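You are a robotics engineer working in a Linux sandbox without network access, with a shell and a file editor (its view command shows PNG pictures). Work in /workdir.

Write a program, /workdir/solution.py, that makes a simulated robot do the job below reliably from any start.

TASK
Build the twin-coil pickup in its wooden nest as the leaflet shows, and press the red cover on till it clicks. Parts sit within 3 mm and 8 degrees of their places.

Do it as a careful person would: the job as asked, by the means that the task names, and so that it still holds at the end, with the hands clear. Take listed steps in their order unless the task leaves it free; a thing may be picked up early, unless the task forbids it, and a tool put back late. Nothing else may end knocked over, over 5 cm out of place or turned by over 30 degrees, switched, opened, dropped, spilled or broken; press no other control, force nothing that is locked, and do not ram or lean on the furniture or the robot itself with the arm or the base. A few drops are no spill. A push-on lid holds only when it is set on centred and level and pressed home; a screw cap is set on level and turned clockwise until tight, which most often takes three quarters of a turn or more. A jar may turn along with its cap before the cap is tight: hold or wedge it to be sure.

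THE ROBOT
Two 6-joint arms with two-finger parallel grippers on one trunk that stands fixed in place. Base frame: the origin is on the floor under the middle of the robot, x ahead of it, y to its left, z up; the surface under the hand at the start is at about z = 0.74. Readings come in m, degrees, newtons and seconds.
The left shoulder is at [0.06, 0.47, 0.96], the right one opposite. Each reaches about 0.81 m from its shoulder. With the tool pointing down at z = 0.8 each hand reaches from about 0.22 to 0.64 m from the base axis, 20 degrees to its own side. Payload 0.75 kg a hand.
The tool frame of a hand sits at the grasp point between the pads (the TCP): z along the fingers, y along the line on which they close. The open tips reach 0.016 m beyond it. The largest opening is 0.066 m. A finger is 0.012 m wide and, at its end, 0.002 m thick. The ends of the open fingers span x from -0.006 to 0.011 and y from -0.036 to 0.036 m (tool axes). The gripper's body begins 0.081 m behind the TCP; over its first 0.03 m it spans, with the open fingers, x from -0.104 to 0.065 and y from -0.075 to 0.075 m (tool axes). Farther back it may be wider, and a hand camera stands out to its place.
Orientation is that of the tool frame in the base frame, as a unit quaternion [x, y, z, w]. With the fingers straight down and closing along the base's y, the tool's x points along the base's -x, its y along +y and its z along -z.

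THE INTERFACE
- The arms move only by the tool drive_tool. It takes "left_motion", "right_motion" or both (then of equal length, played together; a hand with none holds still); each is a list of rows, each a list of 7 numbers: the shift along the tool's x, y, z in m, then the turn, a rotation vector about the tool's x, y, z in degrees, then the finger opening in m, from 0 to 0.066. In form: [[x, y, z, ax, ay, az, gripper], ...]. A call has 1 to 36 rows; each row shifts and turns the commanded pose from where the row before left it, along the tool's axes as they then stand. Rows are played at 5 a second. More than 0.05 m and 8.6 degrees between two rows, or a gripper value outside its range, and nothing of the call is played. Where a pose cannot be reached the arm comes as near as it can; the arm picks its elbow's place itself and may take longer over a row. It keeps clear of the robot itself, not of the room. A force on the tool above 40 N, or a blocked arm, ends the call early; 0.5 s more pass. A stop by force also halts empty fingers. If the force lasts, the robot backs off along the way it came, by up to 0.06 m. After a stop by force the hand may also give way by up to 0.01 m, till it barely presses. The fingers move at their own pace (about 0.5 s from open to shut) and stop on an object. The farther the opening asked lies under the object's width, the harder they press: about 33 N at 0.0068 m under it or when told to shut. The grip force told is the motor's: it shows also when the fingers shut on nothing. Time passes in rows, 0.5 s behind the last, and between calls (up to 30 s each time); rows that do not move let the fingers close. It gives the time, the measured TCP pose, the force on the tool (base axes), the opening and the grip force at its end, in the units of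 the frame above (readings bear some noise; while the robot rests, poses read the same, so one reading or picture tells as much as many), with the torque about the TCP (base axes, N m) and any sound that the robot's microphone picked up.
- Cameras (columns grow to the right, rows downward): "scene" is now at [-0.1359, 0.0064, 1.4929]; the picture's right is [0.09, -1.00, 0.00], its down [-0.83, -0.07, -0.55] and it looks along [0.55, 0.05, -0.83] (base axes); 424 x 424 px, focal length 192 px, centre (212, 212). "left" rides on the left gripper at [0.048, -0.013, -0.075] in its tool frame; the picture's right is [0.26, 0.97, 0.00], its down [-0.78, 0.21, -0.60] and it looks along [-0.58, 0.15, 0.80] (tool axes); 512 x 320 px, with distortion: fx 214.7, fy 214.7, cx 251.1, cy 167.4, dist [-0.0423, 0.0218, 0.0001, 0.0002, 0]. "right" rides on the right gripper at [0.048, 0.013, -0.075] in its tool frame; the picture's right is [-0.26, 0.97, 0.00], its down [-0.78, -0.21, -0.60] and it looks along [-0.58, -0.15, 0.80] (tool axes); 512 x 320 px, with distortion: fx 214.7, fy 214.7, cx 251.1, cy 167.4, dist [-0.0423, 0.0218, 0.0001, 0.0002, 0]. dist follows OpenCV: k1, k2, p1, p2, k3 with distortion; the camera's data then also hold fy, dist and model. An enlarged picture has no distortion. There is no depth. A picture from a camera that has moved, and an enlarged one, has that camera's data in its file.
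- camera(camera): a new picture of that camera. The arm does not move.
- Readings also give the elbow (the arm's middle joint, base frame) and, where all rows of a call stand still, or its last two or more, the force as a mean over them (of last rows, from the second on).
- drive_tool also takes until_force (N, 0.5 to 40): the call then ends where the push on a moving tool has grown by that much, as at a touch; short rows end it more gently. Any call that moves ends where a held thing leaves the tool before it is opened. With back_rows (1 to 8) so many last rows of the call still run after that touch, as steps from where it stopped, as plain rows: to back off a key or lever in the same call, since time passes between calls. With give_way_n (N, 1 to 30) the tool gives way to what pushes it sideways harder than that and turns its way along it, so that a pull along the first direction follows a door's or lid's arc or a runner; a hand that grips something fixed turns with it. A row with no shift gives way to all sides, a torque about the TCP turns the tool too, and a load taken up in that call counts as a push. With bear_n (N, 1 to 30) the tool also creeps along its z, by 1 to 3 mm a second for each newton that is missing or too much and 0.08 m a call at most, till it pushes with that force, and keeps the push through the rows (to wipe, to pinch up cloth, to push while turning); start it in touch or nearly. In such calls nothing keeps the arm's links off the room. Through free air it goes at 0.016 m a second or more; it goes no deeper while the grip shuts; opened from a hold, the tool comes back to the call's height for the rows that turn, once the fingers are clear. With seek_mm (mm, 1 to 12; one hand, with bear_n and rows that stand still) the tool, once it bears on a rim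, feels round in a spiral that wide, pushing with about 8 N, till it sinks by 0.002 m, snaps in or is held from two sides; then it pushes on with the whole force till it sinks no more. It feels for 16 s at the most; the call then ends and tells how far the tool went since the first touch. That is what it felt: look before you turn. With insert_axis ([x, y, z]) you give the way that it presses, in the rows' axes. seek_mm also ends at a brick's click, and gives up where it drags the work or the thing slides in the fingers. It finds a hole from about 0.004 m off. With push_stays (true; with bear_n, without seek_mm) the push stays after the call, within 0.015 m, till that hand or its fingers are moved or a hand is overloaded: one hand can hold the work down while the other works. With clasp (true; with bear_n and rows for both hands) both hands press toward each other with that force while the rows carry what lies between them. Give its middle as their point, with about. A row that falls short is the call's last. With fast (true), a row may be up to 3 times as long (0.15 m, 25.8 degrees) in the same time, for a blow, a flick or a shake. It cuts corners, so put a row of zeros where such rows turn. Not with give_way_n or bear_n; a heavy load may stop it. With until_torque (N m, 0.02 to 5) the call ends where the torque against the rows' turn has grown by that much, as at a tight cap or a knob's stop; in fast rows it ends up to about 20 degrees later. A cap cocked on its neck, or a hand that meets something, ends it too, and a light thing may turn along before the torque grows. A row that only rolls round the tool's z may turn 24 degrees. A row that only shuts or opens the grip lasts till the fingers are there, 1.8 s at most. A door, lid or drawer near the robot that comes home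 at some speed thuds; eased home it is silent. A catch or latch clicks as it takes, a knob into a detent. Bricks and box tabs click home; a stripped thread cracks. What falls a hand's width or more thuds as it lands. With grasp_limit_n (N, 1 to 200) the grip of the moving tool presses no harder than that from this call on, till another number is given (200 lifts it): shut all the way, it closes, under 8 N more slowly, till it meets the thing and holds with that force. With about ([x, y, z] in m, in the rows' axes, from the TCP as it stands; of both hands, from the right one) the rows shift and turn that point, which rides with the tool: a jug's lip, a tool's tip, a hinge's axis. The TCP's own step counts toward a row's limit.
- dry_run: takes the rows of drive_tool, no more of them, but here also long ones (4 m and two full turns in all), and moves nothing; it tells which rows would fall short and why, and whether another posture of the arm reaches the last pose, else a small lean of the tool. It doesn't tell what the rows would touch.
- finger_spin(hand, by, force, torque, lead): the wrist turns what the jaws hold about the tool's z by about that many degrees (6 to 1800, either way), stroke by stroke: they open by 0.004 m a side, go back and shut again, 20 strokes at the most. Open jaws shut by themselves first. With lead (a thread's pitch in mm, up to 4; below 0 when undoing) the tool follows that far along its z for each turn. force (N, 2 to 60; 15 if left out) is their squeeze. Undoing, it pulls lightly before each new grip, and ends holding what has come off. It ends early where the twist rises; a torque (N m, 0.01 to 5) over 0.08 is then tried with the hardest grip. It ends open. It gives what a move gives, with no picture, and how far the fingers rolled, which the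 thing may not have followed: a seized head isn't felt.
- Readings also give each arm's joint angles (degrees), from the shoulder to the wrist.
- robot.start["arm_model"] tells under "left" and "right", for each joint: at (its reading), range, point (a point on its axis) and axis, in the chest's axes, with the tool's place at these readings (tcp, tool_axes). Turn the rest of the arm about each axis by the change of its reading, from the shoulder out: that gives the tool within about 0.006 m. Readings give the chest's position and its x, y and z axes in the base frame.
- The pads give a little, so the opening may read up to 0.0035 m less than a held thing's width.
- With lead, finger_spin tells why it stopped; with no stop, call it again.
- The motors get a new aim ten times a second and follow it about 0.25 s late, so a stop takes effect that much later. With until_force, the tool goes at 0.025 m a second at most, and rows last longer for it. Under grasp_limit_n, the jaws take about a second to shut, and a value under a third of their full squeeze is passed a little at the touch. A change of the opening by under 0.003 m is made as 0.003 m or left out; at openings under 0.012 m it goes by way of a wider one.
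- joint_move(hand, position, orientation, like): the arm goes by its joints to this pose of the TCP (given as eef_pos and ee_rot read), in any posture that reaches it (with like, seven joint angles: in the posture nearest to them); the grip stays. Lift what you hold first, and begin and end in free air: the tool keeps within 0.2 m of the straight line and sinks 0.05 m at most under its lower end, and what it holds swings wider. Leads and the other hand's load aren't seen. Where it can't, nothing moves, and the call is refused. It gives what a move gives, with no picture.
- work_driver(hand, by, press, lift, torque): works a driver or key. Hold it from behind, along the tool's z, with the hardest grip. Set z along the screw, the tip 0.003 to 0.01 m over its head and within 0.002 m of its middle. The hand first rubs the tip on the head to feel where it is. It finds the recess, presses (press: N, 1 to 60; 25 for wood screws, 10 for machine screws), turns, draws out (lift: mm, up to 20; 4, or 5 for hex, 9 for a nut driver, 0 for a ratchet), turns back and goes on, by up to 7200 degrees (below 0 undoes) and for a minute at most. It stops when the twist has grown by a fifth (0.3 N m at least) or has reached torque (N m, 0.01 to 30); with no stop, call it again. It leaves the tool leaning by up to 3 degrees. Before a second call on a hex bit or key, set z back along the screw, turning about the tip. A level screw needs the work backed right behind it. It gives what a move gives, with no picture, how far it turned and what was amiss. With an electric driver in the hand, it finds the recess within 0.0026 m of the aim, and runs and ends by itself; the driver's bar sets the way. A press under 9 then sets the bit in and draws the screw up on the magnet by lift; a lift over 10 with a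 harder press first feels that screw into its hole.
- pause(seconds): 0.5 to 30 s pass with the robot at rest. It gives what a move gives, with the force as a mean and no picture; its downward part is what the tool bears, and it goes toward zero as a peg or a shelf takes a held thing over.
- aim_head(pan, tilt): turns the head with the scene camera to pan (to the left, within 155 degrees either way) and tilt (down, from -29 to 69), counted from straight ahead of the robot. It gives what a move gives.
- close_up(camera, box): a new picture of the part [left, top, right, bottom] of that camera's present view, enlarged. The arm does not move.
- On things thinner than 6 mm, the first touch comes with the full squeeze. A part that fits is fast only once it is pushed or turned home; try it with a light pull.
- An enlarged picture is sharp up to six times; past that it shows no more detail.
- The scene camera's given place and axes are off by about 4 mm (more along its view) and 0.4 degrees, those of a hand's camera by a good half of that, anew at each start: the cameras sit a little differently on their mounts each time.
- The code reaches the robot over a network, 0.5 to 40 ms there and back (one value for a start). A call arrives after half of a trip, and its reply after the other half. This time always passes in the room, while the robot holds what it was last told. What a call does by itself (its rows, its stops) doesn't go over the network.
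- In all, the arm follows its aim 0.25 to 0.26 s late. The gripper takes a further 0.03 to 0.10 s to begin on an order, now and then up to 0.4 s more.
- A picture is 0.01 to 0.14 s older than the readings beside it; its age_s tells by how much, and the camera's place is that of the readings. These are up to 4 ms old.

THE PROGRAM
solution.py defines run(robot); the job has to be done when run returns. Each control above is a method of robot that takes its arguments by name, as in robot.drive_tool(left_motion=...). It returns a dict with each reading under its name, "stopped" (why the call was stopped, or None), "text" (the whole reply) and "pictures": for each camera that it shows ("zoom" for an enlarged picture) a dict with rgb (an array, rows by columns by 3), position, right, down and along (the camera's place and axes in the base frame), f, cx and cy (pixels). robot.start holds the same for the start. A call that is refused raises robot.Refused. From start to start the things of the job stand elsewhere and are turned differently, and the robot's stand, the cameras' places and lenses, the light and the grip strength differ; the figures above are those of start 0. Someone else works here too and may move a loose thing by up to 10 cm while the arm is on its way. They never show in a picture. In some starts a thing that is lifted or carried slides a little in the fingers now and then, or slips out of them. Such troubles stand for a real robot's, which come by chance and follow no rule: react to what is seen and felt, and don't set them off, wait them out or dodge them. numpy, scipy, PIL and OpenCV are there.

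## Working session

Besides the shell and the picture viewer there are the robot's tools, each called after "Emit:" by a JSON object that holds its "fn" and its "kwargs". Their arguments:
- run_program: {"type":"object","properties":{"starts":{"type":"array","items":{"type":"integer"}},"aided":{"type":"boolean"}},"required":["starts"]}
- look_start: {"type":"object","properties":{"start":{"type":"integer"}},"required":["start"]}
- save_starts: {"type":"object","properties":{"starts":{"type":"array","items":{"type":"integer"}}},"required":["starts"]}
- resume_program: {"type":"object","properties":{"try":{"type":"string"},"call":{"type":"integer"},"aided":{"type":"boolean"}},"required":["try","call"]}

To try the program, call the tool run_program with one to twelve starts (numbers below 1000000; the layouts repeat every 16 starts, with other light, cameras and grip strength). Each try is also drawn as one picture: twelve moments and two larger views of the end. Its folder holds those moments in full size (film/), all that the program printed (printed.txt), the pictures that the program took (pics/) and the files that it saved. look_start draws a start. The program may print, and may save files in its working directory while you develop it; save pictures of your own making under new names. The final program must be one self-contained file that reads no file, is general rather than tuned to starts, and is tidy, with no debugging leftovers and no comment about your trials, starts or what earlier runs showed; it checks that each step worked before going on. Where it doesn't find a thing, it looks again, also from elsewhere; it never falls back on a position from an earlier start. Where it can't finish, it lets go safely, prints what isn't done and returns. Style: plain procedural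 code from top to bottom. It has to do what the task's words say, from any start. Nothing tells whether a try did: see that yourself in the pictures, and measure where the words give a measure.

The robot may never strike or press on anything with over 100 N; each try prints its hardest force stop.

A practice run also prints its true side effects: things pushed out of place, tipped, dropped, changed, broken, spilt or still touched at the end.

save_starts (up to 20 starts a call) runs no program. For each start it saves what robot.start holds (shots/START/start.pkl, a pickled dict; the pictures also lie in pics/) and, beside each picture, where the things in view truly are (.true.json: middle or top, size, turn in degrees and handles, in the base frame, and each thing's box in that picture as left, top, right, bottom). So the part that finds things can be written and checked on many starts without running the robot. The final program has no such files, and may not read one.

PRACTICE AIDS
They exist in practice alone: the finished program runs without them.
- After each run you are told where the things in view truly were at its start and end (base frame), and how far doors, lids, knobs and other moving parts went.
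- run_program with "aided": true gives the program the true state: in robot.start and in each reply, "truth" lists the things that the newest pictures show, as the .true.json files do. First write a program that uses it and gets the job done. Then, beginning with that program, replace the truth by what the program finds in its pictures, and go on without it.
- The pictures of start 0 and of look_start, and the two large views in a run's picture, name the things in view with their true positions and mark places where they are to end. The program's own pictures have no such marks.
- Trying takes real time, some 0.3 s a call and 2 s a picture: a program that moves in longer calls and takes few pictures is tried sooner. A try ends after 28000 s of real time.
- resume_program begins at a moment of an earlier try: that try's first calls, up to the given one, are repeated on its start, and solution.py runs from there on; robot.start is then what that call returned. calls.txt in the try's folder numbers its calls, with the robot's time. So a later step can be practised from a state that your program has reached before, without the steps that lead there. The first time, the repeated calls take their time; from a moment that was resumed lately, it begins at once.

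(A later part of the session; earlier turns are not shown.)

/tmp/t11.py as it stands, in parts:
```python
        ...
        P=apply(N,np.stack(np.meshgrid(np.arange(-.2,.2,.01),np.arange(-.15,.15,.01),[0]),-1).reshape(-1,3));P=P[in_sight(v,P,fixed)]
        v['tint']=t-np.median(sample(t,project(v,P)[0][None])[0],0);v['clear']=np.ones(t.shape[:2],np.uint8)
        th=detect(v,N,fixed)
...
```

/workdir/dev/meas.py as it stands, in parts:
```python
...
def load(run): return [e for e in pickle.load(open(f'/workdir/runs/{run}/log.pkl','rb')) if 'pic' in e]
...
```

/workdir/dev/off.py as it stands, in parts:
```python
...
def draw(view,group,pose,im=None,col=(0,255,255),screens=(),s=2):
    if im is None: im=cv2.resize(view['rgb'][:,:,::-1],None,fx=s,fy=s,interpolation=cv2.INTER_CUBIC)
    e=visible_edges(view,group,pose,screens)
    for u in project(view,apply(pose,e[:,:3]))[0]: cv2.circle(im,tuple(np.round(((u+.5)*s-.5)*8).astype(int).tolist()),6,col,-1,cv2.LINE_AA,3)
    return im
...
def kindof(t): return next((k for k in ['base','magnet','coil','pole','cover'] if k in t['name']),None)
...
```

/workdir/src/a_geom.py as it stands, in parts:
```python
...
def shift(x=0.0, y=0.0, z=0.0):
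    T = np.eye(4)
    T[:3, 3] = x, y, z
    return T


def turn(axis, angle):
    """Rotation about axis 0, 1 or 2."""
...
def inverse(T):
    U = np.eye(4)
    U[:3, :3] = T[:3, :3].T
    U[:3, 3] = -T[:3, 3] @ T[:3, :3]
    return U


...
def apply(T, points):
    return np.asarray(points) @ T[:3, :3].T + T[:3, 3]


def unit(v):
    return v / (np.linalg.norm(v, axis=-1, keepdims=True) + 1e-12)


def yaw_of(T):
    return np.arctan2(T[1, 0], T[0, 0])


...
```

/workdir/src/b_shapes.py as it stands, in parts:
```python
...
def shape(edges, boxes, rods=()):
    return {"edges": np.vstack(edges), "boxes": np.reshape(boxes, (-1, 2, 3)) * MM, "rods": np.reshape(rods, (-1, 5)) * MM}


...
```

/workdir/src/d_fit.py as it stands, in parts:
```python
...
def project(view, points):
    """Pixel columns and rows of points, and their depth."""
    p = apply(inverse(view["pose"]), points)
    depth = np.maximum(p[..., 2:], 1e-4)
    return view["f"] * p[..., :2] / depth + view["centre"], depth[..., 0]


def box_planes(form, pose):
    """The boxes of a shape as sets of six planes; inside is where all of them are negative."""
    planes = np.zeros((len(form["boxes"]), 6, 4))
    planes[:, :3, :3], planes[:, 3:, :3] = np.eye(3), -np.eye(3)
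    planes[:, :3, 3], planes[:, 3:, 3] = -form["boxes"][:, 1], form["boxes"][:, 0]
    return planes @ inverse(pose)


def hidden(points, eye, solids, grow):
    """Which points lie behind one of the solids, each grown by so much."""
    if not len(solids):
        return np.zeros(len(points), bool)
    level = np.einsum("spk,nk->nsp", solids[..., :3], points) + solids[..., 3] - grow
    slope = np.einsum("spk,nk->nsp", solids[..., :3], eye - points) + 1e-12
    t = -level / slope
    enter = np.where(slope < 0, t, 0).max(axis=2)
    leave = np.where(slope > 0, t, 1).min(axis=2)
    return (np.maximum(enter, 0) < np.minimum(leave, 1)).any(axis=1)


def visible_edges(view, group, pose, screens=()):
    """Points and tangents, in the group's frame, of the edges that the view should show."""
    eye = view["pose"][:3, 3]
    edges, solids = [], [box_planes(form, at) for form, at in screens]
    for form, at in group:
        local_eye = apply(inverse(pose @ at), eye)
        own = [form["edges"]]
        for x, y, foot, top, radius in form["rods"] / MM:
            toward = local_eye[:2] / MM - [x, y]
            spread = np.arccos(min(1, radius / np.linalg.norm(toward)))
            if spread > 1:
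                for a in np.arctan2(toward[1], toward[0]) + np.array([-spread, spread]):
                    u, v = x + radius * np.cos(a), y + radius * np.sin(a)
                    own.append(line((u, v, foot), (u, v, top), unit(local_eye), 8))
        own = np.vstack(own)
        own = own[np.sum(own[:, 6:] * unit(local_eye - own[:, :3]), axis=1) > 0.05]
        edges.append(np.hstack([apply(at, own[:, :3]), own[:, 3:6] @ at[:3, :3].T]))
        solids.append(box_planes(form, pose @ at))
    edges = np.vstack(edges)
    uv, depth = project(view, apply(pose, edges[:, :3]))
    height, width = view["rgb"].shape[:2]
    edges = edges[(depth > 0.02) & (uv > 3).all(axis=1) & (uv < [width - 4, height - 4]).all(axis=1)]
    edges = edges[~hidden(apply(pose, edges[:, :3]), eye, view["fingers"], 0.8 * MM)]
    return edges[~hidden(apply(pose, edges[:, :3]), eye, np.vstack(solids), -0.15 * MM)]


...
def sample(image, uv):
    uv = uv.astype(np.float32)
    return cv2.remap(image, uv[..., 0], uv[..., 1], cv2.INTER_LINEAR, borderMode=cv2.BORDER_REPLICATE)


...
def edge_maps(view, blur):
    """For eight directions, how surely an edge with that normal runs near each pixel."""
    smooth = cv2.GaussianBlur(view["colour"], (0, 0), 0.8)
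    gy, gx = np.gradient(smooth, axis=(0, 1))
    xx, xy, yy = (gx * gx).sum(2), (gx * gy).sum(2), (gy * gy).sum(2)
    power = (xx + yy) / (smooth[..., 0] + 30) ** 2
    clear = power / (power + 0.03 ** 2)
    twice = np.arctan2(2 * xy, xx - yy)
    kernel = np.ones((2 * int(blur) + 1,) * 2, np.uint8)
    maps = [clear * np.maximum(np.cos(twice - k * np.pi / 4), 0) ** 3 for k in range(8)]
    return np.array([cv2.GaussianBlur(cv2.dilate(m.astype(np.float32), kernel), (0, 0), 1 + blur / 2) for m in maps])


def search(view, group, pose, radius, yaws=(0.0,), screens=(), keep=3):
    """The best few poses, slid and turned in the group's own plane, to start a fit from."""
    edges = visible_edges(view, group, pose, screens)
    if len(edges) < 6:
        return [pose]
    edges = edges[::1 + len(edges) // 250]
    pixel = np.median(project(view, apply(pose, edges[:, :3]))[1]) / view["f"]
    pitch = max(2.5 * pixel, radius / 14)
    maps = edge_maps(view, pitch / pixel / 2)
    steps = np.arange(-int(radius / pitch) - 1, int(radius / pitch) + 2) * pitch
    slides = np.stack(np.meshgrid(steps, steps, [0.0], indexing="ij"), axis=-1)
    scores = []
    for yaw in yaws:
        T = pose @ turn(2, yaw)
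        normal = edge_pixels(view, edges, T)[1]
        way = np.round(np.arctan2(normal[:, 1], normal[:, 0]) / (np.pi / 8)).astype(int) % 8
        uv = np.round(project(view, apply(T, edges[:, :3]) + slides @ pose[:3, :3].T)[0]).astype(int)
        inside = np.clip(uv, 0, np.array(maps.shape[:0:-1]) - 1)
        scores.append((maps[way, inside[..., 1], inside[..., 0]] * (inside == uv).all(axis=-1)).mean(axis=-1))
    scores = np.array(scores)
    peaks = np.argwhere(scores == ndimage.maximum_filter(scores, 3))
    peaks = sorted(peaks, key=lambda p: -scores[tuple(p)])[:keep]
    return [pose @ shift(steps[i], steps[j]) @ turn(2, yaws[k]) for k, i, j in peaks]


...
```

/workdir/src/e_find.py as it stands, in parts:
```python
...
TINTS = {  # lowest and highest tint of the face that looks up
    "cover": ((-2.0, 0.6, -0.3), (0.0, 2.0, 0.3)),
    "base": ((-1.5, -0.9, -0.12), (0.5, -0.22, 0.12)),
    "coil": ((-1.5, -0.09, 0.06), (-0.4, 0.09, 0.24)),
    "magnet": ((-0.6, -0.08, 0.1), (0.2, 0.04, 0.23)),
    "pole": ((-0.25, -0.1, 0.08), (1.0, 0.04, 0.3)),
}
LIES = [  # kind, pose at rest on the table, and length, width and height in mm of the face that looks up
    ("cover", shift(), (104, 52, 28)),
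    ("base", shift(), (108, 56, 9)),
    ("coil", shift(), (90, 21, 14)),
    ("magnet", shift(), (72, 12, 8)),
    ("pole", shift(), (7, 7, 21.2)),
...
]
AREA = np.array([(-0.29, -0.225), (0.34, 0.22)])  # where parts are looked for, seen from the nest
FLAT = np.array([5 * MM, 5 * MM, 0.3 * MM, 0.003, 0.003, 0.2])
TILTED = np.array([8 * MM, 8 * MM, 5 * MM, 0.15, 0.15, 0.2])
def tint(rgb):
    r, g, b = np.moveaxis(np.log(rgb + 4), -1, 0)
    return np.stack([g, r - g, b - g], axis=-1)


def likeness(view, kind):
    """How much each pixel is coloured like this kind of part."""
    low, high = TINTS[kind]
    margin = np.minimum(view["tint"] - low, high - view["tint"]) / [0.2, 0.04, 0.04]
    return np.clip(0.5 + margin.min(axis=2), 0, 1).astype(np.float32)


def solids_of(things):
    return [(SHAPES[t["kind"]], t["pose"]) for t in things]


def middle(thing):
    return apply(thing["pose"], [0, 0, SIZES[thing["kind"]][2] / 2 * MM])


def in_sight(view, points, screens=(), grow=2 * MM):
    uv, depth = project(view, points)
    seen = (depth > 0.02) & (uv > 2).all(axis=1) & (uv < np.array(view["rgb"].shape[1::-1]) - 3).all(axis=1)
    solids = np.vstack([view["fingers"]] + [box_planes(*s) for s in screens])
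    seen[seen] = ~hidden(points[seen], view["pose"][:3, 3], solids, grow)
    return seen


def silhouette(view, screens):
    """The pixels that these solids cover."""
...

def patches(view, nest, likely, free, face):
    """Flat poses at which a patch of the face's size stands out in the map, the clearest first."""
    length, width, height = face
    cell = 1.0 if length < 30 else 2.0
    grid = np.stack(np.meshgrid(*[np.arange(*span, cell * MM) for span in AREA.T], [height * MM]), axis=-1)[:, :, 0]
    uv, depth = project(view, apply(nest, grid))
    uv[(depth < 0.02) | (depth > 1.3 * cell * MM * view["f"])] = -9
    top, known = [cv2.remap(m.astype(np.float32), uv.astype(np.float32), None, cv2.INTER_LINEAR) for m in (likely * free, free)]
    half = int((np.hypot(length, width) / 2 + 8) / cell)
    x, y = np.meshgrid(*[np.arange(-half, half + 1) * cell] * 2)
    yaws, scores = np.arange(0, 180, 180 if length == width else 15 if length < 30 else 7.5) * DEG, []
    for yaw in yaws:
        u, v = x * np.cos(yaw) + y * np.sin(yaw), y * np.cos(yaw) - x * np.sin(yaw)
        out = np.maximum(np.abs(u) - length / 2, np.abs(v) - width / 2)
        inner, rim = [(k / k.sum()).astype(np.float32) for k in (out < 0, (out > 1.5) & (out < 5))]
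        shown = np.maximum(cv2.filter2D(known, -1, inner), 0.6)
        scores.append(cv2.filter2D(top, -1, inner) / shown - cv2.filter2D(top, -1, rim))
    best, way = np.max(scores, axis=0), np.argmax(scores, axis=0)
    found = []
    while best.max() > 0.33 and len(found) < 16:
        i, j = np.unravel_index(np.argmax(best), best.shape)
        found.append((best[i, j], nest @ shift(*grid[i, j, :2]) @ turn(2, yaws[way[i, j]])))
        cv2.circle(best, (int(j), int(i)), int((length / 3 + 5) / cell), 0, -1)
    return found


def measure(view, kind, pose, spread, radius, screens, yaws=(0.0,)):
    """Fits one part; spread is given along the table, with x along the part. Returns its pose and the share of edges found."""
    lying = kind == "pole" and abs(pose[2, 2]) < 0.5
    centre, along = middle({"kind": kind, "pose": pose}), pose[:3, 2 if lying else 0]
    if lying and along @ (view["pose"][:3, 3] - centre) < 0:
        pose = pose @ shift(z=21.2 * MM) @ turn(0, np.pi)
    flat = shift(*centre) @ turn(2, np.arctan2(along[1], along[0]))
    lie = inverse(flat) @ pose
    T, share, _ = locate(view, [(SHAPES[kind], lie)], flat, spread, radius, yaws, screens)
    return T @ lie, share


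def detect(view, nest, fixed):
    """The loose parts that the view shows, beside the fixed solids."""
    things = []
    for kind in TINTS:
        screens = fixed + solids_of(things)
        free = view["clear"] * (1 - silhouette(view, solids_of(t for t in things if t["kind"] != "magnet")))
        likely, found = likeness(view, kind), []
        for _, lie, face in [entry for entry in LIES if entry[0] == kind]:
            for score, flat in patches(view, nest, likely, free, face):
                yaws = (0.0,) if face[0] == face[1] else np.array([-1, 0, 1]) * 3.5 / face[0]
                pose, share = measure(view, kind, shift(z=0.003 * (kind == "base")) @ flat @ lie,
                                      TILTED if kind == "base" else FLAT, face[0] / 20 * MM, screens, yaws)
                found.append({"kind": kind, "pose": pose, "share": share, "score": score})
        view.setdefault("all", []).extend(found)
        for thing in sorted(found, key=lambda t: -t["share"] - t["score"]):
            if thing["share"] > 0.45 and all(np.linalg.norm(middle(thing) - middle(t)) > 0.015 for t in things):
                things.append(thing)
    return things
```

```bash
cd /workdir; cat > /tmp/t12.py <<'E'
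exec(open('/workdir/dev/off.py').read())
L=pickle.load(open('/workdir/dev/lay.pkl','rb'))
ims=[]
for s,x,y in [(0,231,-134),(1,114,-186),(1,80,-156),(4,155,-170),(5,175,-184),(6,85,17),(7,158,-154),(7,-25,-57),(8,-45,-56),(9,233,-35),(14,232,-101),(15,208,-153),(10,-120,-158),(1,46,-66),(7,178,102),(9,312,107),(0,-120,201),(8,93,182)]:
    N,V,tr=L[s];P=apply(N,[x*MM,y*MM,.021])
    for v in V:
        if in_sight(v,P[None])[0]:
            t=tint(cv2.GaussianBlur(v['rgb'].astype(np.float32),(0,0),0.8))
            Q=apply(N,np.stack(np.meshgrid(np.arange(-.2,.2,.01),np.arange(-.15,.15,.01),[0]),-1).reshape(-1,3));Q=Q[in_sight(v,Q)]
            t-=np.median(sample(t,project(v,Q)[0][None])[0],0)
            uv=project(v,P)[0];print(s,x,y,sample(t,uv[None,None])[0,0])
            ims.append(cv2.resize(cv2.getRectSubPix(v['rgb'],(50,50),(uv[0],uv[1]+6)),None,fx=4,fy=4,interpolation=cv2.INTER_CUBIC)[:,:,::-1]);break
    else: print(s,x,y,'out')
ims+=[ims[0]*0]*(-len(ims)%6)
cv2.imwrite('/tmp/q3.png',np.vstack([np.hstack(ims[k:k+6]) for k in range(0,len(ims),6)]))
E
python3 /tmp/t12.py
```

```text
0 231 -134 [ 0.03 -0.02  0.1 ]
1 114 -186 [ 0.05 -0.01  0.1 ]
1 80 -156 [-0.01 -0.02  0.11]
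4 155 -170 [-0.12 -0.01  0.09]
5 175 -184 [-0.13 -0.07  0.11]
6 85 17 [-0.26  0.03  0.06]
7 158 -154 [-0.09 -0.03  0.12]
7 -25 -57 [ 0.01 -0.03  0.13]
8 -45 -56 [ 0.02 -0.13  0.17]
9 233 -35 [ 0.02 -0.02  0.13]
14 232 -101 [ 0.11 -0.05  0.13]
15 208 -153 [ 0.01 -0.03  0.12]
10 -120 -158 [ 0.03 -0.02  0.12]
1 46 -66 [-0.01 -0.    0.05]
7 178 102 [-0.08 -0.01  0.11]
9 312 107 out
0 -120 201 [-0.16 -0.03  0.17]
8 93 182 [-0.11 -0.13  0.19]
```

View /tmp/q3.png

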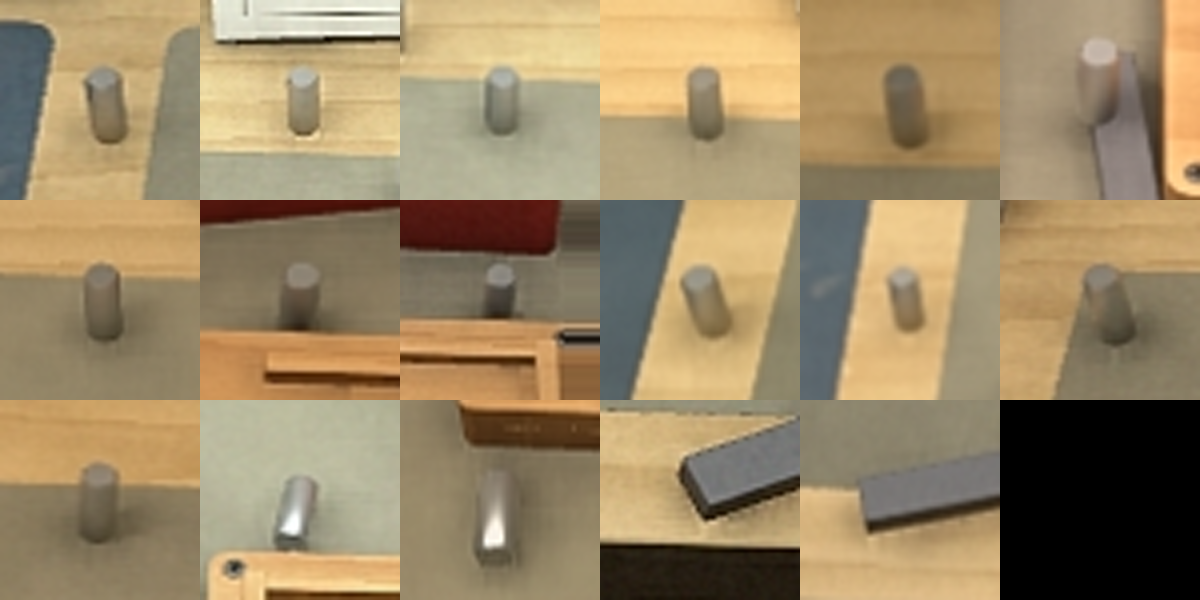

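```bash
cd /workdir; python3 - <<'E'
s=open('src/d_fit.py').read()
i=s.index('def hidden(');j=s.index('def visible_edges')
s=s[:i]+'''def crossing(points, eye, solids, grow=0.0):
    """How far along the way from each point to the eye the last solid is left; 0 for a clear way."""
    level = np.einsum("spk,nk->nsp", solids[..., :3], points) + solids[..., 3] - grow
    slope = np.einsum("spk,nk->nsp", solids[..., :3], eye - points) + 1e-12
    t = -level / slope
    enter = np.where(slope < 0, t, 0).max(axis=2, initial=0)
    leave = np.where(slope > 0, t, 1).min(axis=2, initial=1)
    return np.where(enter < leave, leave, 0).max(axis=1, initial=0)


def hidden(points, eye, solids, grow):
    """Which points lie behind one of the solids, each grown by so much."""
    return crossing(points, eye, solids, grow) > 0


def planes_of(solids):
    return np.vstack([np.zeros((0, 6, 4))] + [box_planes(form, at) for form, at in solids])


def ground(points, solids, grow=0.0):
    """How high above the table the solids stand at these points."""
    foot = points * [1, 1, 0] + [0, 0, TABLE]
    return crossing(foot, foot + [0, 0, 1], planes_of(solids), grow)


'''+s[j:]
s=s.replace('''    maps = edge_maps(view, pitch / pixel / 2)
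''','''    blur = round(pitch / pixel / 2)
    if blur not in view["maps"]:
        view["maps"][blur] = edge_maps(view, blur)
    maps = view["maps"][blur]
''').replace("2 * int(blur) + 1","2 * blur + 1")
open('src/d_fit.py','w').write(s)
s=open('src/e_find.py').read()
s=s.replace('((-0.25, -0.1, 0.08), (1.0, 0.04, 0.3))','((-0.35, -0.125, 0.055), (1.0, 0.04, 0.3))')
s=s.replace('(0.34, 0.22)]','(0.34, 0.2)]')
s=s.replace('''    solids = np.vstack([view["fingers"]] + [box_planes(*s) for s in screens])
    seen[seen] = ~hidden(points[seen], view["pose"][:3, 3], solids, grow)''','''    seen[seen] = ~hidden(points[seen], view["pose"][:3, 3], np.vstack([view["fingers"], planes_of(screens)]), grow)''')
i=s.index('def patches(');j=s.index('def measure(')
s=s[:i]+'''def patches(view, nest, likely, free, face):
    """Where a patch of the face's size stands out in the map: its score, its middle and its yaw."""
    length, width, height = face
    cell = 1.0 if length < 30 else 2.0
    spans = [np.arange(low - 0.04, high + 0.04, cell * MM) for low, high in AREA.T]
    grid = np.stack(np.meshgrid(*spans, [height * MM]), axis=-1)[:, :, 0]
    uv, depth = project(view, apply(nest, grid))
    uv[(depth < 0.02) | (depth > 1.3 * cell * MM * view["f"])] = -9
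    top, known = [sample(m.astype(np.float32), uv) * (uv > 0).all(axis=2) * (uv < m.shape[::-1]).all(axis=2) for m in (likely * free, free)]
    half = int((np.hypot(length, width) / 2 + 8) / cell)
    x, y = np.meshgrid(*[np.arange(-half, half + 1) * cell] * 2)
    yaws, scores = np.arange(0, 180, 180 if length == width else 15 if length < 30 else 7.5) * DEG, []
    for yaw in yaws:
        u, v = x * np.cos(yaw) + y * np.sin(yaw), y * np.cos(yaw) - x * np.sin(yaw)
        out = np.maximum(np.abs(u) - length / 2, np.abs(v) - width / 2)
        inner, rim = [(k / k.sum()).astype(np.float32) for k in (out < 0, (out > 1.5) & (out < 5))]
        score = cv2.filter2D(top, -1, inner) / np.maximum(cv2.filter2D(known, -1, inner), 0.7) - cv2.filter2D(top, -1, rim)
        scores.append(cv2.GaussianBlur(score, (0, 0), width / 14 / cell))
    best = np.max(scores, axis=0) * ((grid[..., :2] > AREA[0]) & (grid[..., :2] < AREA[1])).all(axis=2)
    found = []
    while best.max() > 0.3 and len(found) < 30:
        i, j = np.unravel_index(np.argmax(best), best.shape)
        yaw = yaws[np.argmax([s[i, j] for s in scores])]
        found.append((best[i, j], apply(nest, grid[i, j]), yaw + yaw_of(nest)))
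        cv2.ellipse(best, ((int(j), int(i)), ((1.4 * length + 6) / cell, (1.5 * width + 8) / cell), yaw / DEG), 0, -1)
    return found


def resting_places(view, point, solids):
    """The spots along the line of sight to a face at which its part would rest on the table or on a solid."""
    rises = np.arange(0, 42) * MM
    sight = view["pose"][:3, 3] - point
    spots = point + np.outer(rises / sight[2], sight)
    spots[:, 2] = ground(spots, solids, 0.1 * MM)
    return spots[np.abs(spots[:, 2] - rises) <= 0.5 * MM] + [0, 0, TABLE]


'''+s[j:s.index('def detect(')]+'''def detect(view, nest, fixed):
    """The loose parts that the view shows, beside the fixed solids."""
    things = []
    for kind in TINTS:
        solids = fixed + solids_of(things)
        grey = silhouette(view, [s for s in solids if s[0] is SHAPES["magnet"] or s[0] is SHAPES["coil"]]) > 0
        free = view["clear"] & (silhouette(view, [s for s in fixed if s[0] is SHAPES[kind]]) == 0)
        if grey.any():
            free &= ~grey | (view["tint"][..., 0] > np.percentile(view["tint"][grey, 0], 85) + 0.12)
        likely, found = likeness(view, kind), []
        for _, lie, face in [entry for entry in LIES if entry[0] == kind]:
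            yaws = (0.0,) if face[0] == face[1] else np.arange(-2, 3) * face[1] ** 0.5 / face[0]
            for score, point, yaw in patches(view, nest, likely, free, face):
                for spot in resting_places(view, point, solids if kind == "pole" else []):
                    pose = shift(*spot) @ turn(2, yaw) @ lie
                    pose, share = measure(view, kind, pose, FLAT, face[1] / 5 * MM, solids, yaws)
                    if kind == "base" or (share < 0.75 and kind != "pole"):
                        pose, share = measure(view, kind, pose, TILTED, 2 * MM, ())
                    found.append({"kind": kind, "pose": pose, "share": share, "score": score})
        view.setdefault("all", []).extend(found)
        for thing in sorted(found, key=lambda t: -t["share"] - t["score"]):
            if thing["share"] > 0.55 and all(np.linalg.norm(middle(thing) - middle(t)) > 0.015 for t in things):
                things.append(thing)
    return things

'''
s=s.replace('(104, 52, 28)),','(106, 56, 16)),').replace("(90, 21, 14)","(92, 22, 14)")
open('src/e_find.py','w').write(s)
E
sed -i "s/v\['clear'\]=np.ones(t.shape\[:2\],np.uint8)/v['clear']=np.ones(t.shape[:2],bool);v['maps']={}/" /tmp/t11.py; python3 /tmp/t11.py
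```

```text
0 6.9 []
1 6.9 []
2 7.1 []
3 7.0 []
4 6.9 []
5 7.0 []
6 6.3 []
7 7.2 []
8 7.0 []
9 6.5 []
10 5.9 []
11 6.5 []
12 6.5 []
13 6.7 []
14 6.9 []
15 6.3 []
('base', False, False) 1 err [48.6 48.6]
    [(0.38, 0.42, 12, 48, 15, 131)]
('base', False, True) 20 err [2.45 5.88]
    [(0.55, 0.6, 10, 4, -21, 91), (0.85, 0.6, 0, 10, 37, 116), (0.86, 0.63, 0, 1, 36, 121), (0.86, 0.63, 7, 2, 282, 87), (0.84, 0.66, 14, 3, 49, 107), (0.84, 0.66, 14, 3, 49, 107), (0.82, 0.69, 11, 1, 168, -122), (0.84, 0.67, 4, 1, -63, 106), (0.85, 0.67, 13, 1, 0, 116)]
('coil', False, True) 35 err [0.5 0.9]
    [(0.71, 0.5, 10, 1, -36, -117), (0.98, 0.43, 8, 1, 119, -158), (0.97, 0.46, 14, 0, -145, -115), (0.98, 0.47, 3, 0, -152, -116), (0.97, 0.48, 9, 1, -177, -137), (0.98, 0.49, 8, 0, -140, -104), (0.99, 0.48, 13, 0, -178, -103), (0.99, 0.5, 4, 0, -166, -86), (0.98, 0.51, 5, 0, -116, -138)]
('cover', False, False) 9 err [36.1  43.24]
    [(0.86, 0.55, 8, 19, -31, -108), (0.44, 0.6, 0, 26, 60, -133), (0.56, 0.41, 12, 55, -14, -163), (0.32, 0.64, 3, 38, 18, -170), (0.4, 0.53, 13, 36, 64, -97), (0.42, 0.5, 13, 33, -5, -106), (0.42, 0.3, 4, 27, 41, -171), (0.39, 0.32, 8, 36, 12, -135), (0.33, 0.3, 11, 40, 47, -141)]
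('cover', False, True) 22 err [0.45 0.7 ]
    [(0.99, 0.42, 13, 0, 28, -102), (0.99, 0.44, 13, 0, 28, -102), (0.99, 0.45, 10, 0, 220, -135), (0.88, 0.58, 12, 0, -20, -108), (0.96, 0.51, 1, 0, -49, -137), (0.99, 0.49, 9, 0, 101, -147), (0.99, 0.5, 3, 0, 33, -135), (1.0, 0.5, 0, 0, 34, -139), (0.99, 0.52, 2, 0, 97, -135)]
('magnet', False, False) 10 err [46.05 51.11]
    [(0.8, 0.32, 6, 28, -157, -174), (0.72, 0.3, 1, 47, 10, 85), (0.66, 0.32, 9, 48, 25, 78), (0.64, 0.34, 14, 45, -8, 167), (0.5, 0.35, 12, 42, -77, 48), (0.49, 0.34, 9, 46, -70, 80), (0.5, 0.31, 15, 50, -209, 188), (0.41, 0.3, 8, 53, -56, 96), (0.4, 0.3, 7, 45, 78, 65)]
('magnet', False, True) 39 err [0.4  0.82]
    [(0.79, 0.75, 6, 0, 78, 34), (0.78, 0.86, 13, 1, -88, 137), (0.84, 0.87, 3, 0, -127, -1), (0.88, 0.84, 11, 0, -199, -80), (0.97, 0.78, 4, 1, -178, -166), (0.88, 0.87, 9, 0, -177, 136), (0.87, 0.89, 8, 0, -8, 72), (0.94, 0.83, 2, 0, -33, -149), (0.91, 0.86, 7, 0, -159, 56)]
('pole', False, False) 777 err [118.7  271.18]
    [(0.73, 0.94, 7, 19, -24, -44), (0.75, 0.84, 1, 111, 48, -49), (0.63, 0.95, 8, 16, -45, -49), (0.6, 0.95, 8, 16, -45, -49), (0.62, 0.91, 10, 89, -106, 123), (0.66, 0.8, 1, 110, 48, -50), (0.6, 0.84, 1, 123, 48, -38), (0.58, 0.8, 1, 122, 49, -38), (0.54, 0.83, 1, 81, -143, 77)]
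('pole', False, True) 151 err [0.8 1.1]
    [(0.9, 0.52, 14, 1, 231, -101), (0.94, 0.49, 1, 1, 113, -186), (0.88, 0.55, 4, 1, 154, -169), (0.8, 0.64, 15, 0, 208, -153), (0.93, 0.54, 5, 1, 174, -183), (0.93, 0.58, 9, 0, 233, -34), (0.95, 0.58, 1, 0, 113, -186), (0.91, 0.63, 13, 1, 227, -59), (0.88, 0.67, 10, 0, -120, -158)]
('pole', True, False) 753 err [9000. 9000.]
    [(0.98, 0.83, 12, 9000, 97, -221), (0.94, 0.81, 10, 9000, -109, 121), (0.84, 0.85, 12, 9000, -12, -174), (0.88, 0.79, 12, 9000, 76, -219), (0.83, 0.79, 12, 9000, -30, -162), (0.84, 0.77, 2, 9000, -86, -232), (0.93, 0.65, 5, 9000, -1, -219), (0.94, 0.64, 5, 9000, 57, -221), (0.73, 0.85, 14, 9000, 78, -210)]
('pole', True, True) 6 err [1.45 2.15]
    [(0.68, 0.97, 7, 1, 178, 102), (0.75, 0.95, 13, 2, -171, 106), (0.78, 0.95, 1, 0, -150, 57), (0.86, 0.91, 1, 0, 46, -66), (0.87, 0.93, 1, 1, 46, -66), (0.92, 0.92, 9, 1, -153, 138)]
```

```bash
cd /workdir; python3 - <<'E'
s=open('src/e_find.py').read()
s=s[:s.index('def detect(')]+'''def stands_out(view, thing, likely, free):
    """The share of the pixels just round a thing that are not coloured like it."""
    pixels = view["f"] * MM / project(view, middle(thing))[1]
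    away = cv2.distanceTransform(1 - silhouette(view, solids_of([thing])), cv2.DIST_L2, 3) / pixels
    rim = (away > 1) & (away < 4) & free
    return 1 - likely[rim].sum() / max(rim.sum(), 1)


def overlap(a, b):
    """Whether two finds of one kind are the same thing."""
    if a["kind"] == "pole":
        return np.linalg.norm(middle(a) - middle(b)) < 9 * MM
    reach = np.array(SIZES[a["kind"]][:2]) * [0.75, 0.8] * MM
    return (np.abs(apply(inverse(a["pose"]), middle(b))[:2]) < reach).all()


def detect(view, nest, fixed):
    """The loose parts that the view shows, beside the fixed solids."""
    things = []
    for kind in TINTS:
        solids = fixed + solids_of(things)
        free = view["clear"] & (silhouette(view, [s for s in fixed if s[0] is SHAPES[kind]]) == 0)
        for solid in solids:
            if solid[0] is SHAPES["magnet"] or solid[0] is SHAPES["coil"]:
                grey = silhouette(view, [solid]) > 0
                if grey.any():
                    free &= ~grey | (view["tint"][..., 0] > np.percentile(view["tint"][grey, 0], 70) + 0.15)
        likely, found = likeness(view, kind), []
        for _, lie, face in [entry for entry in LIES if entry[0] == kind]:
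            yaws = (0.0,) if face[0] == face[1] else np.arange(-2, 3) * face[1] ** 0.5 / face[0]
            for score, point, yaw in patches(view, nest, likely, free, face):
                for spot in resting_places(view, point, solids if kind == "pole" else []):
                    pose = shift(*spot) @ turn(2, yaw) @ lie
                    pose, share = measure(view, kind, pose, FLAT, face[1] / 3.5 * MM, solids, yaws)
                    if kind == "base" or (share < 0.75 and kind != "pole"):
                        pose, share = measure(view, kind, pose, TILTED, 2 * MM, ())
                    thing = {"kind": kind, "pose": pose, "share": share, "score": score}
                    thing["out"] = stands_out(view, thing, likely, free)
                    thing["worth"] = share * thing["out"] * min(1, 0.5 + score)
                    found.append(thing)
        view.setdefault("all", []).extend(found)
        taken = np.zeros(free.shape, bool)
        for thing in sorted(found, key=lambda t: -t["worth"]):
            own = silhouette(view, solids_of([thing])) > 0
            if thing["worth"] > 0.5 and (own & taken).sum() < 0.3 * own.sum():
                things.append(thing)
                taken |= own
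    return things

'''
open('src/e_find.py','w').write(s)
E
cat > /tmp/t11.py <<'E'
exec(open('/workdir/dev/off.py').read())
L=pickle.load(open('/workdir/dev/lay.pkl','rb'))
mode=sys.argv[1]
if mode=='hand':
    items,K=pickle.load(open('/workdir/dev/items2.pkl','rb'))
    L={s:(L[s][0],[I['view'] for I in items if I['run']==run and I['h']!='scene' and I['share']>.6 and (I['key'][1]-3)%61<41 and I['view']['pose'][2,2]<-.8][::2],L[s][2]) for run,s in [('010_start0',0),('010_start18',2)]}
R={};ims=[]
for s,(N,V,tr) in L.items():
    fixed=[(SHAPES[k],N@a) for k,a in FIXTURES.items()]
    t0=time.time()
    for v in V:
        t=tint(cv2.GaussianBlur(v['rgb'].astype(np.float32),(0,0),0.8))
        P=apply(N,np.stack(np.meshgrid(np.arange(-.2,.2,.01),np.arange(-.15,.15,.01),[0.001]),-1).reshape(-1,3));P=P[in_sight(v,P,fixed,0)]
        v['tint']=t-np.median(sample(t,project(v,P)[0][None])[0],0);v['maps']={}
        H,W=t.shape[:2];g=np.stack(np.meshgrid(np.arange(2,W,4),np.arange(2,H,4)),-1)
        rays=apply(v['pose'],np.dstack([(g-v['centre'])/v['f'],np.ones(g.shape[:2])]))
        v['clear']=cv2.resize((~hidden(rays.reshape(-1,3),v['pose'][:3,3],v['fingers'],.001)).reshape(g.shape[:2]).astype(np.uint8),(W,H))>0
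        th=detect(v,N,fixed);hit=set()
        def crop(p,tag,c=None):
            uv,d=project(v,p);k=int(v['f']/d*(.05 if 'pole' in tag else .14))
            im=v['rgb'][:,:,::-1].copy() if c is None else draw(v,solids_of([c]),np.eye(4),s=1)
            im=cv2.resize(cv2.getRectSubPix(im,(k,k),(float(uv[0]),float(uv[1]))),(160,160));cv2.putText(im,tag,(2,12),0,.4,(255,0,255));ims.append(im)
        for c in th:
            lying=abs(c['pose'][2,2])<.5
            d=[np.linalg.norm(middle(c)+[0,0,.009*(c['kind']=='base')]-t['centre']) if kindof(t)==c['kind'] and lying==(t['tilt']>45) else 9 for t in tr]
            ok=min(d)<(.012 if c['kind']=='base' else .004)
            if ok: hit.add(int(np.argmin(d)))
            else: crop(middle(c),f"F {s} {c['kind']} {c['worth']:.2f}",c)
            R.setdefault((c['kind'],bool(lying),bool(ok)),[]).append((c['worth'],min(d)*1e3))
        for k,t in enumerate(tr):
            if k not in hit and in_sight(v,np.array(t['centre'])+np.array([[0,0,.01],[0,0,-.005]]),(),.006).all(): crop(np.array(t['centre']),f"miss {s} {kindof(t)}")
for k in sorted(R):
    a=np.array(R[k]);print(mode,k,len(a),'err',np.percentile(a[:,1],[50,90]),'worth',np.percentile(a[:,0],[0,10,50,90,100]))
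ims=ims[:60];ims+=[ims[0]*0]*(-len(ims)%10)
cv2.imwrite(f'/tmp/q4{mode}.png',np.vstack([np.hstack(ims[k:k+10]) for k in range(0,len(ims),10)]))
E
export OMP_NUM_THREADS=1; python3 /tmp/t11.py scene & python3 /tmp/t11.py hand; wait; python3 -c "
import cv2,numpy as np
cv2.imwrite('/tmp/q4.png',np.vstack([cv2.imread('/tmp/q4scene.png'),cv2.imread('/tmp/q4hand.png')]))"
```

```text
scene ('base', False, True) 20 err [2.42 5.91] worth [0.55 0.82 0.85 0.87 0.88]
scene ('coil', False, True) 35 err [0.51 0.9 ] worth [0.71 0.9  0.97 0.99 0.99]
scene ('cover', False, False) 2 err [27.74 34.65] worth [0.52 0.53 0.59 0.65 0.66]
scene ('cover', False, True) 22 err [0.45 0.73] worth [0.88 0.93 0.99 0.99 1.  ]
scene ('magnet', False, True) 39 err [0.39 0.83] worth [0.78 0.88 0.93 0.96 0.97]
scene ('pole', False, False) 9 err [105.62 187.67] worth [0.5  0.5  0.52 0.62 0.67]
scene ('pole', False, True) 149 err [0.77 1.08] worth [0.64 0.74 0.84 0.91 0.95]
scene ('pole', True, False) 45 err [9000. 9000.] worth [0.5  0.52 0.59 0.83 0.94]
scene ('pole', True, True) 6 err [1.46 2.14] worth [0.68 0.71 0.82 0.89 0.92]
hand ('base', False, False) 3 err [19.12 31.03] worth [0.53 0.53 0.53 0.72 0.77]
hand ('base', False, True) 29 err [0.99 7.33] worth [0.53 0.62 0.83 0.87 0.88]
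hand ('coil', False, False) 3 err [313.1  341.84] worth [0.52 0.52 0.53 0.53 0.53]
hand ('coil', False, True) 17 err [0.4  0.63] worth [0.68 0.78 0.97 0.99 0.99]
hand ('cover', False, False) 2 err [37.04 37.1 ] worth [0.55 0.56 0.62 0.68 0.7 ]
hand ('cover', False, True) 8 err [0.26 0.35] worth [0.84 0.9  0.99 0.99 0.99]
hand ('magnet', False, False) 2 err [15.26 22.09] worth [0.69 0.71 0.8  0.89 0.91]
hand ('magnet', False, True) 12 err [0.2  0.55] worth [0.78 0.79 0.95 0.97 0.98]
hand ('pole', False, False) 47 err [112.91 139.08] worth [0.5  0.54 0.67 0.79 0.88]
hand ('pole', False, True) 104 err [0.75 0.98] worth [0.51 0.61 0.79 0.92 0.99]
hand ('pole', True, False) 26 err [9000. 9000.] worth [0.51 0.53 0.64 0.81 0.86]
```

View /tmp/q4.png

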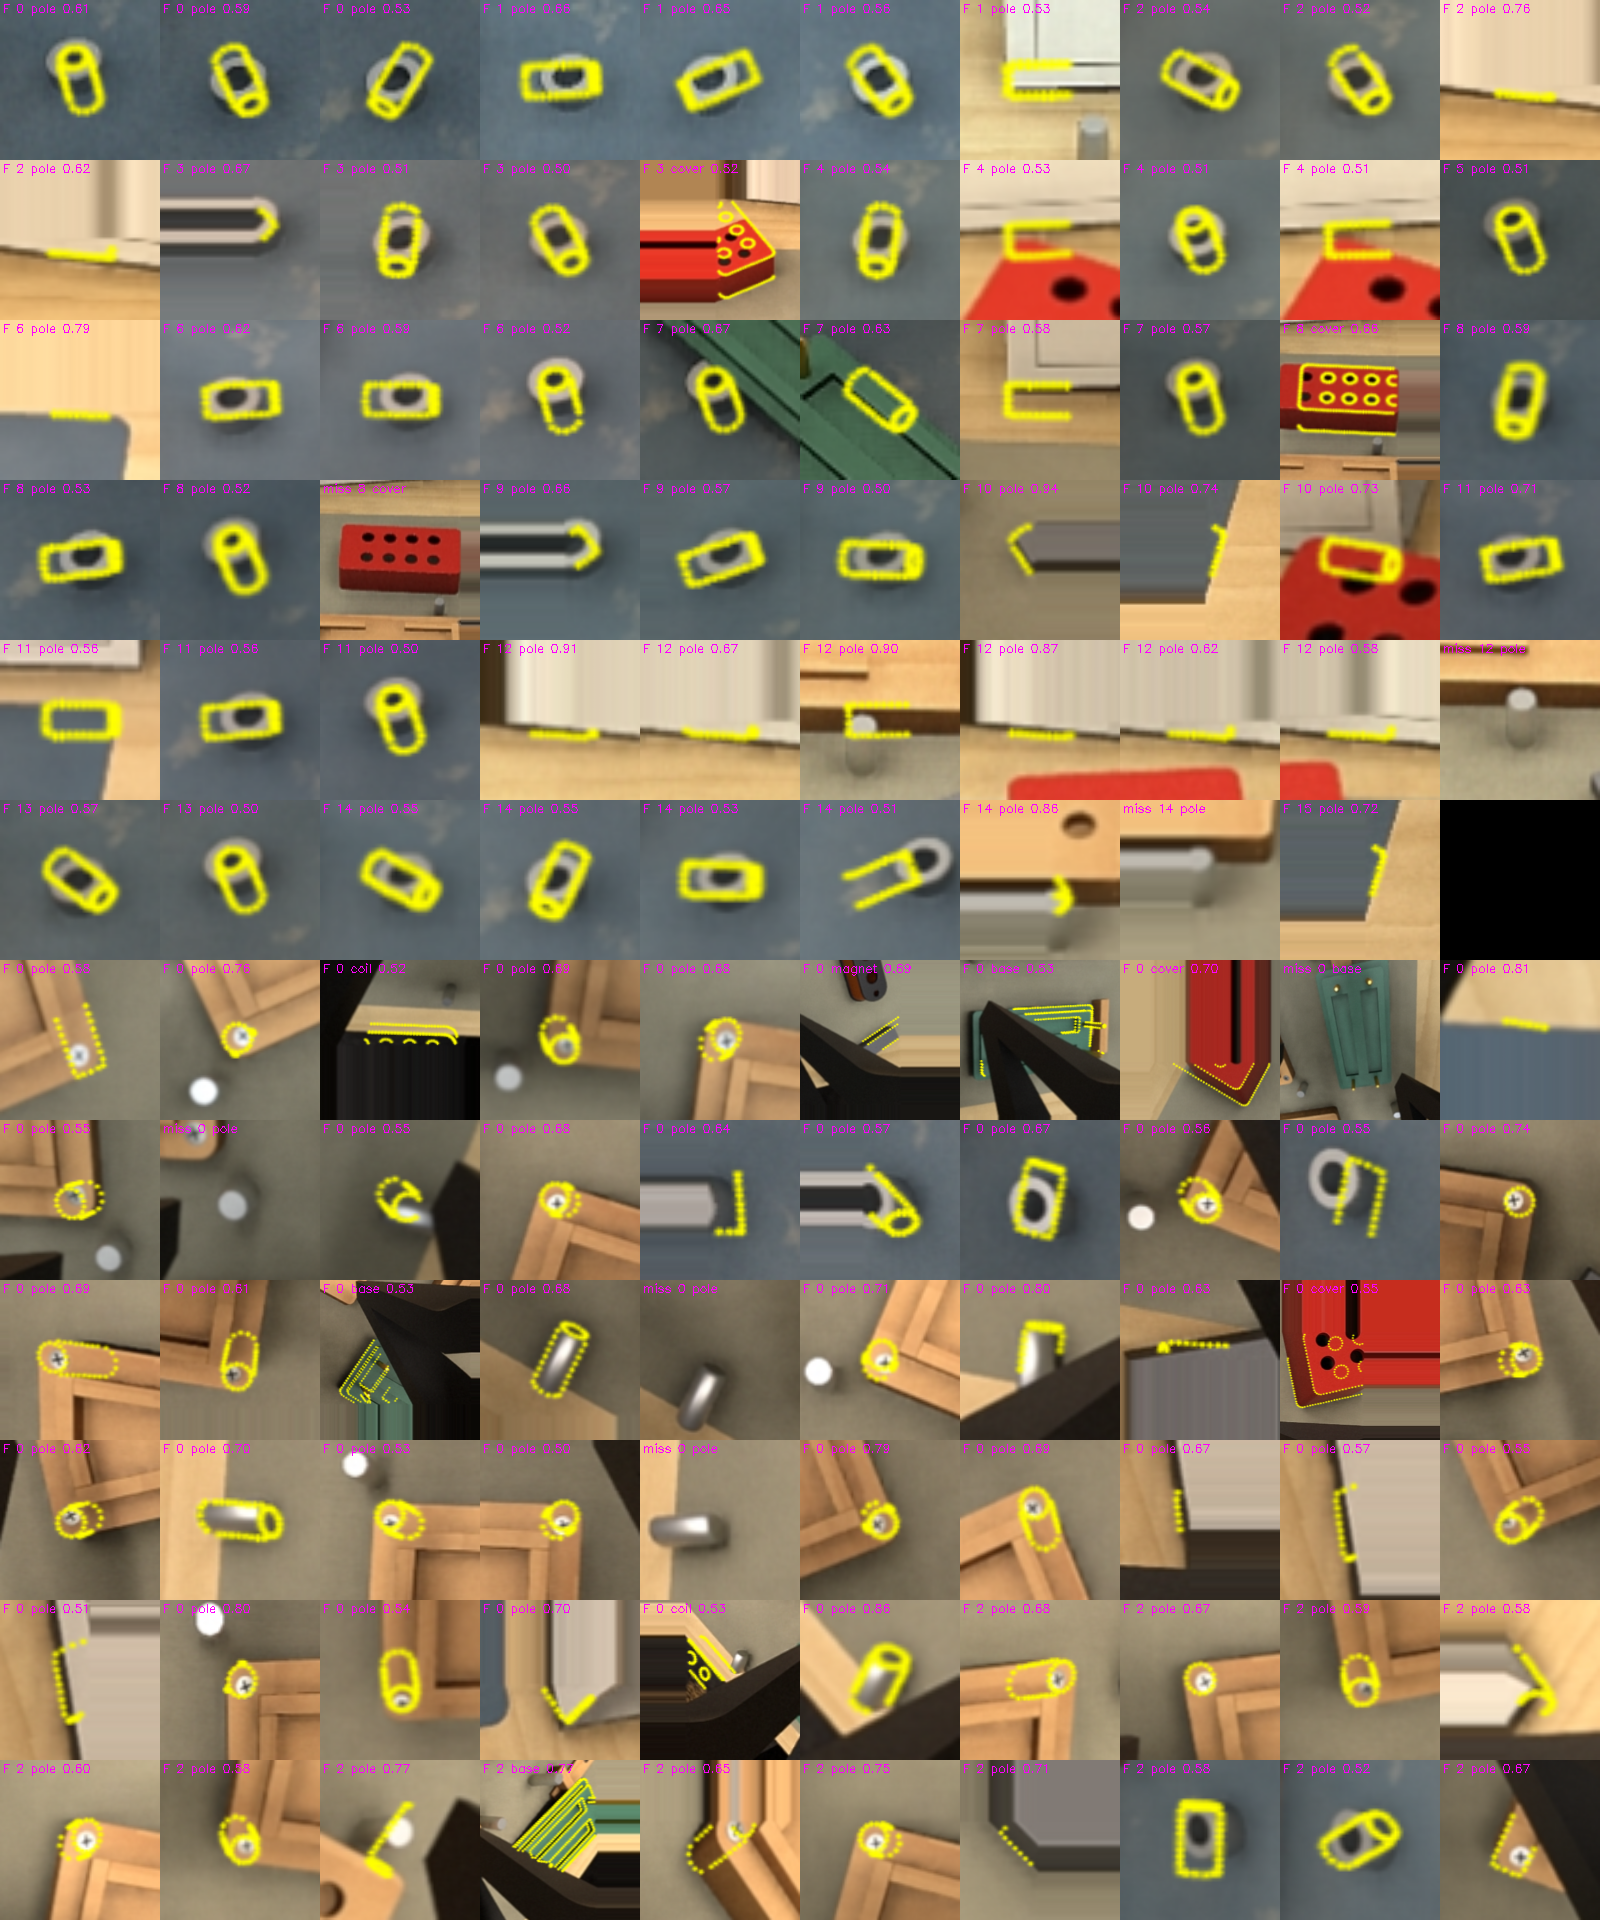

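```bash
cd /workdir; python3 - <<'E'
s=open('src/e_find.py').read()
i=s.index('def stands_out(');j=s.index('def detect(')
s=s[:i]+'''def upright(thing):
    return abs(thing["pose"][2, 2]) > 0.7


def credit(view, thing, likely, free):
    """How well a find is borne out: wholly in view, coloured as it should be, and unlike what is round it."""
    half = np.array(SIZES[thing["kind"]]) / 2 * MM
    spread = np.stack(np.meshgrid(np.linspace(-1, 1, 7), [-1, 0, 1], [0, 2]), axis=-1).reshape(-1, 3)
    whole = in_sight(view, apply(thing["pose"], half * spread), grow=0).mean()
    pixels = view["f"] * MM / project(view, middle(thing))[1]
    away = cv2.distanceTransform(1 - silhouette(view, solids_of([thing])), cv2.DIST_L2, 3) / pixels
    rim = (away > 1) & (away < 4) & free
    apart = 1 - likely[rim].sum() / max(rim.sum(), 1)
    if thing["kind"] != "pole":
        return apart * min(1, whole / 0.85) ** 2
    if upright(thing):
        face = apply(thing["pose"], half * spread[spread[:, 2] > 0] * [0.5, 0.35, 1])
    else:
        axis = apply(thing["pose"], np.outer(np.linspace(4, 17, 12), [0, 0, MM]))
        face = axis + 4.7 * MM * unit(unit(view["pose"][:3, 3] - axis) + [0, 0, 0.5])
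    uv = project(view, face)[0][None]
    bright = sample(view["tint"], uv)[0, :, 0]
    even = 1.5 - bright.std() / 0.12 if upright(thing) else 1 + bright.max() / 0.3
    return apart * whole ** 3 * min(1, sample(likely * free, uv).mean() / 0.8) ** 2 * np.clip(even, 0, 1)


'''+s[j:]
s=s.replace('''                    thing["out"] = stands_out(view, thing, likely, free)
                    thing["worth"] = share * thing["out"] * min(1, 0.5 + score)
''','''                    thing["worth"] = share * credit(view, thing, likely, free) * min(1, 0.55 + score)
''')
open('src/e_find.py','w').write(s)
E
export OMP_NUM_THREADS=1; python3 /tmp/t11.py scene & python3 /tmp/t11.py hand; wait; python3 -c "
import cv2,numpy as np
cv2.imwrite('/tmp/q5.png',np.vstack([cv2.imread('/tmp/q4scene.png'),cv2.imread('/tmp/q4hand.png')]))"
```

```text
scene ('base', False, True) 19 err [2.15 5.33] worth [0.54 0.58 0.84 0.87 0.88]
scene ('coil', False, True) 34 err [0.49 0.87] worth [0.89 0.92 0.98 0.99 0.99]
scene ('cover', False, True) 19 err [0.43 0.68] worth [0.53 0.82 0.99 1.   1.  ]
scene ('magnet', False, True) 39 err [0.39 0.83] worth [0.65 0.83 0.92 0.96 0.97]
scene ('pole', False, True) 146 err [0.77 1.07] worth [0.53 0.73 0.83 0.9  0.95]
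scene ('pole', True, False) 2 err [4588.1  8117.62] worth [0.51 0.51 0.52 0.53 0.53]
scene ('pole', True, True) 6 err [1.46 2.14] worth [0.68 0.71 0.82 0.89 0.92]
hand ('base', False, True) 17 err [0.98 6.65] worth [0.57 0.62 0.73 0.86 0.88]
hand ('coil', False, True) 11 err [0.38 0.56] worth [0.54 0.58 0.85 0.98 0.98]
hand ('cover', False, True) 3 err [0.24 0.31] worth [0.53 0.55 0.65 0.66 0.67]
hand ('magnet', False, False) 1 err [6.73 6.73] worth [0.64 0.64 0.64 0.64 0.64]
hand ('magnet', False, True) 8 err [0.14 0.41] worth [0.78 0.8  0.88 0.97 0.98]
hand ('pole', False, False) 3 err [5.99 6.68] worth [0.51 0.53 0.57 0.82 0.88]
hand ('pole', False, True) 93 err [0.75 0.98] worth [0.51 0.57 0.77 0.9  0.96]
hand ('pole', True, False) 3 err [9000. 9000.] worth [0.68 0.69 0.7  0.83 0.86]
```

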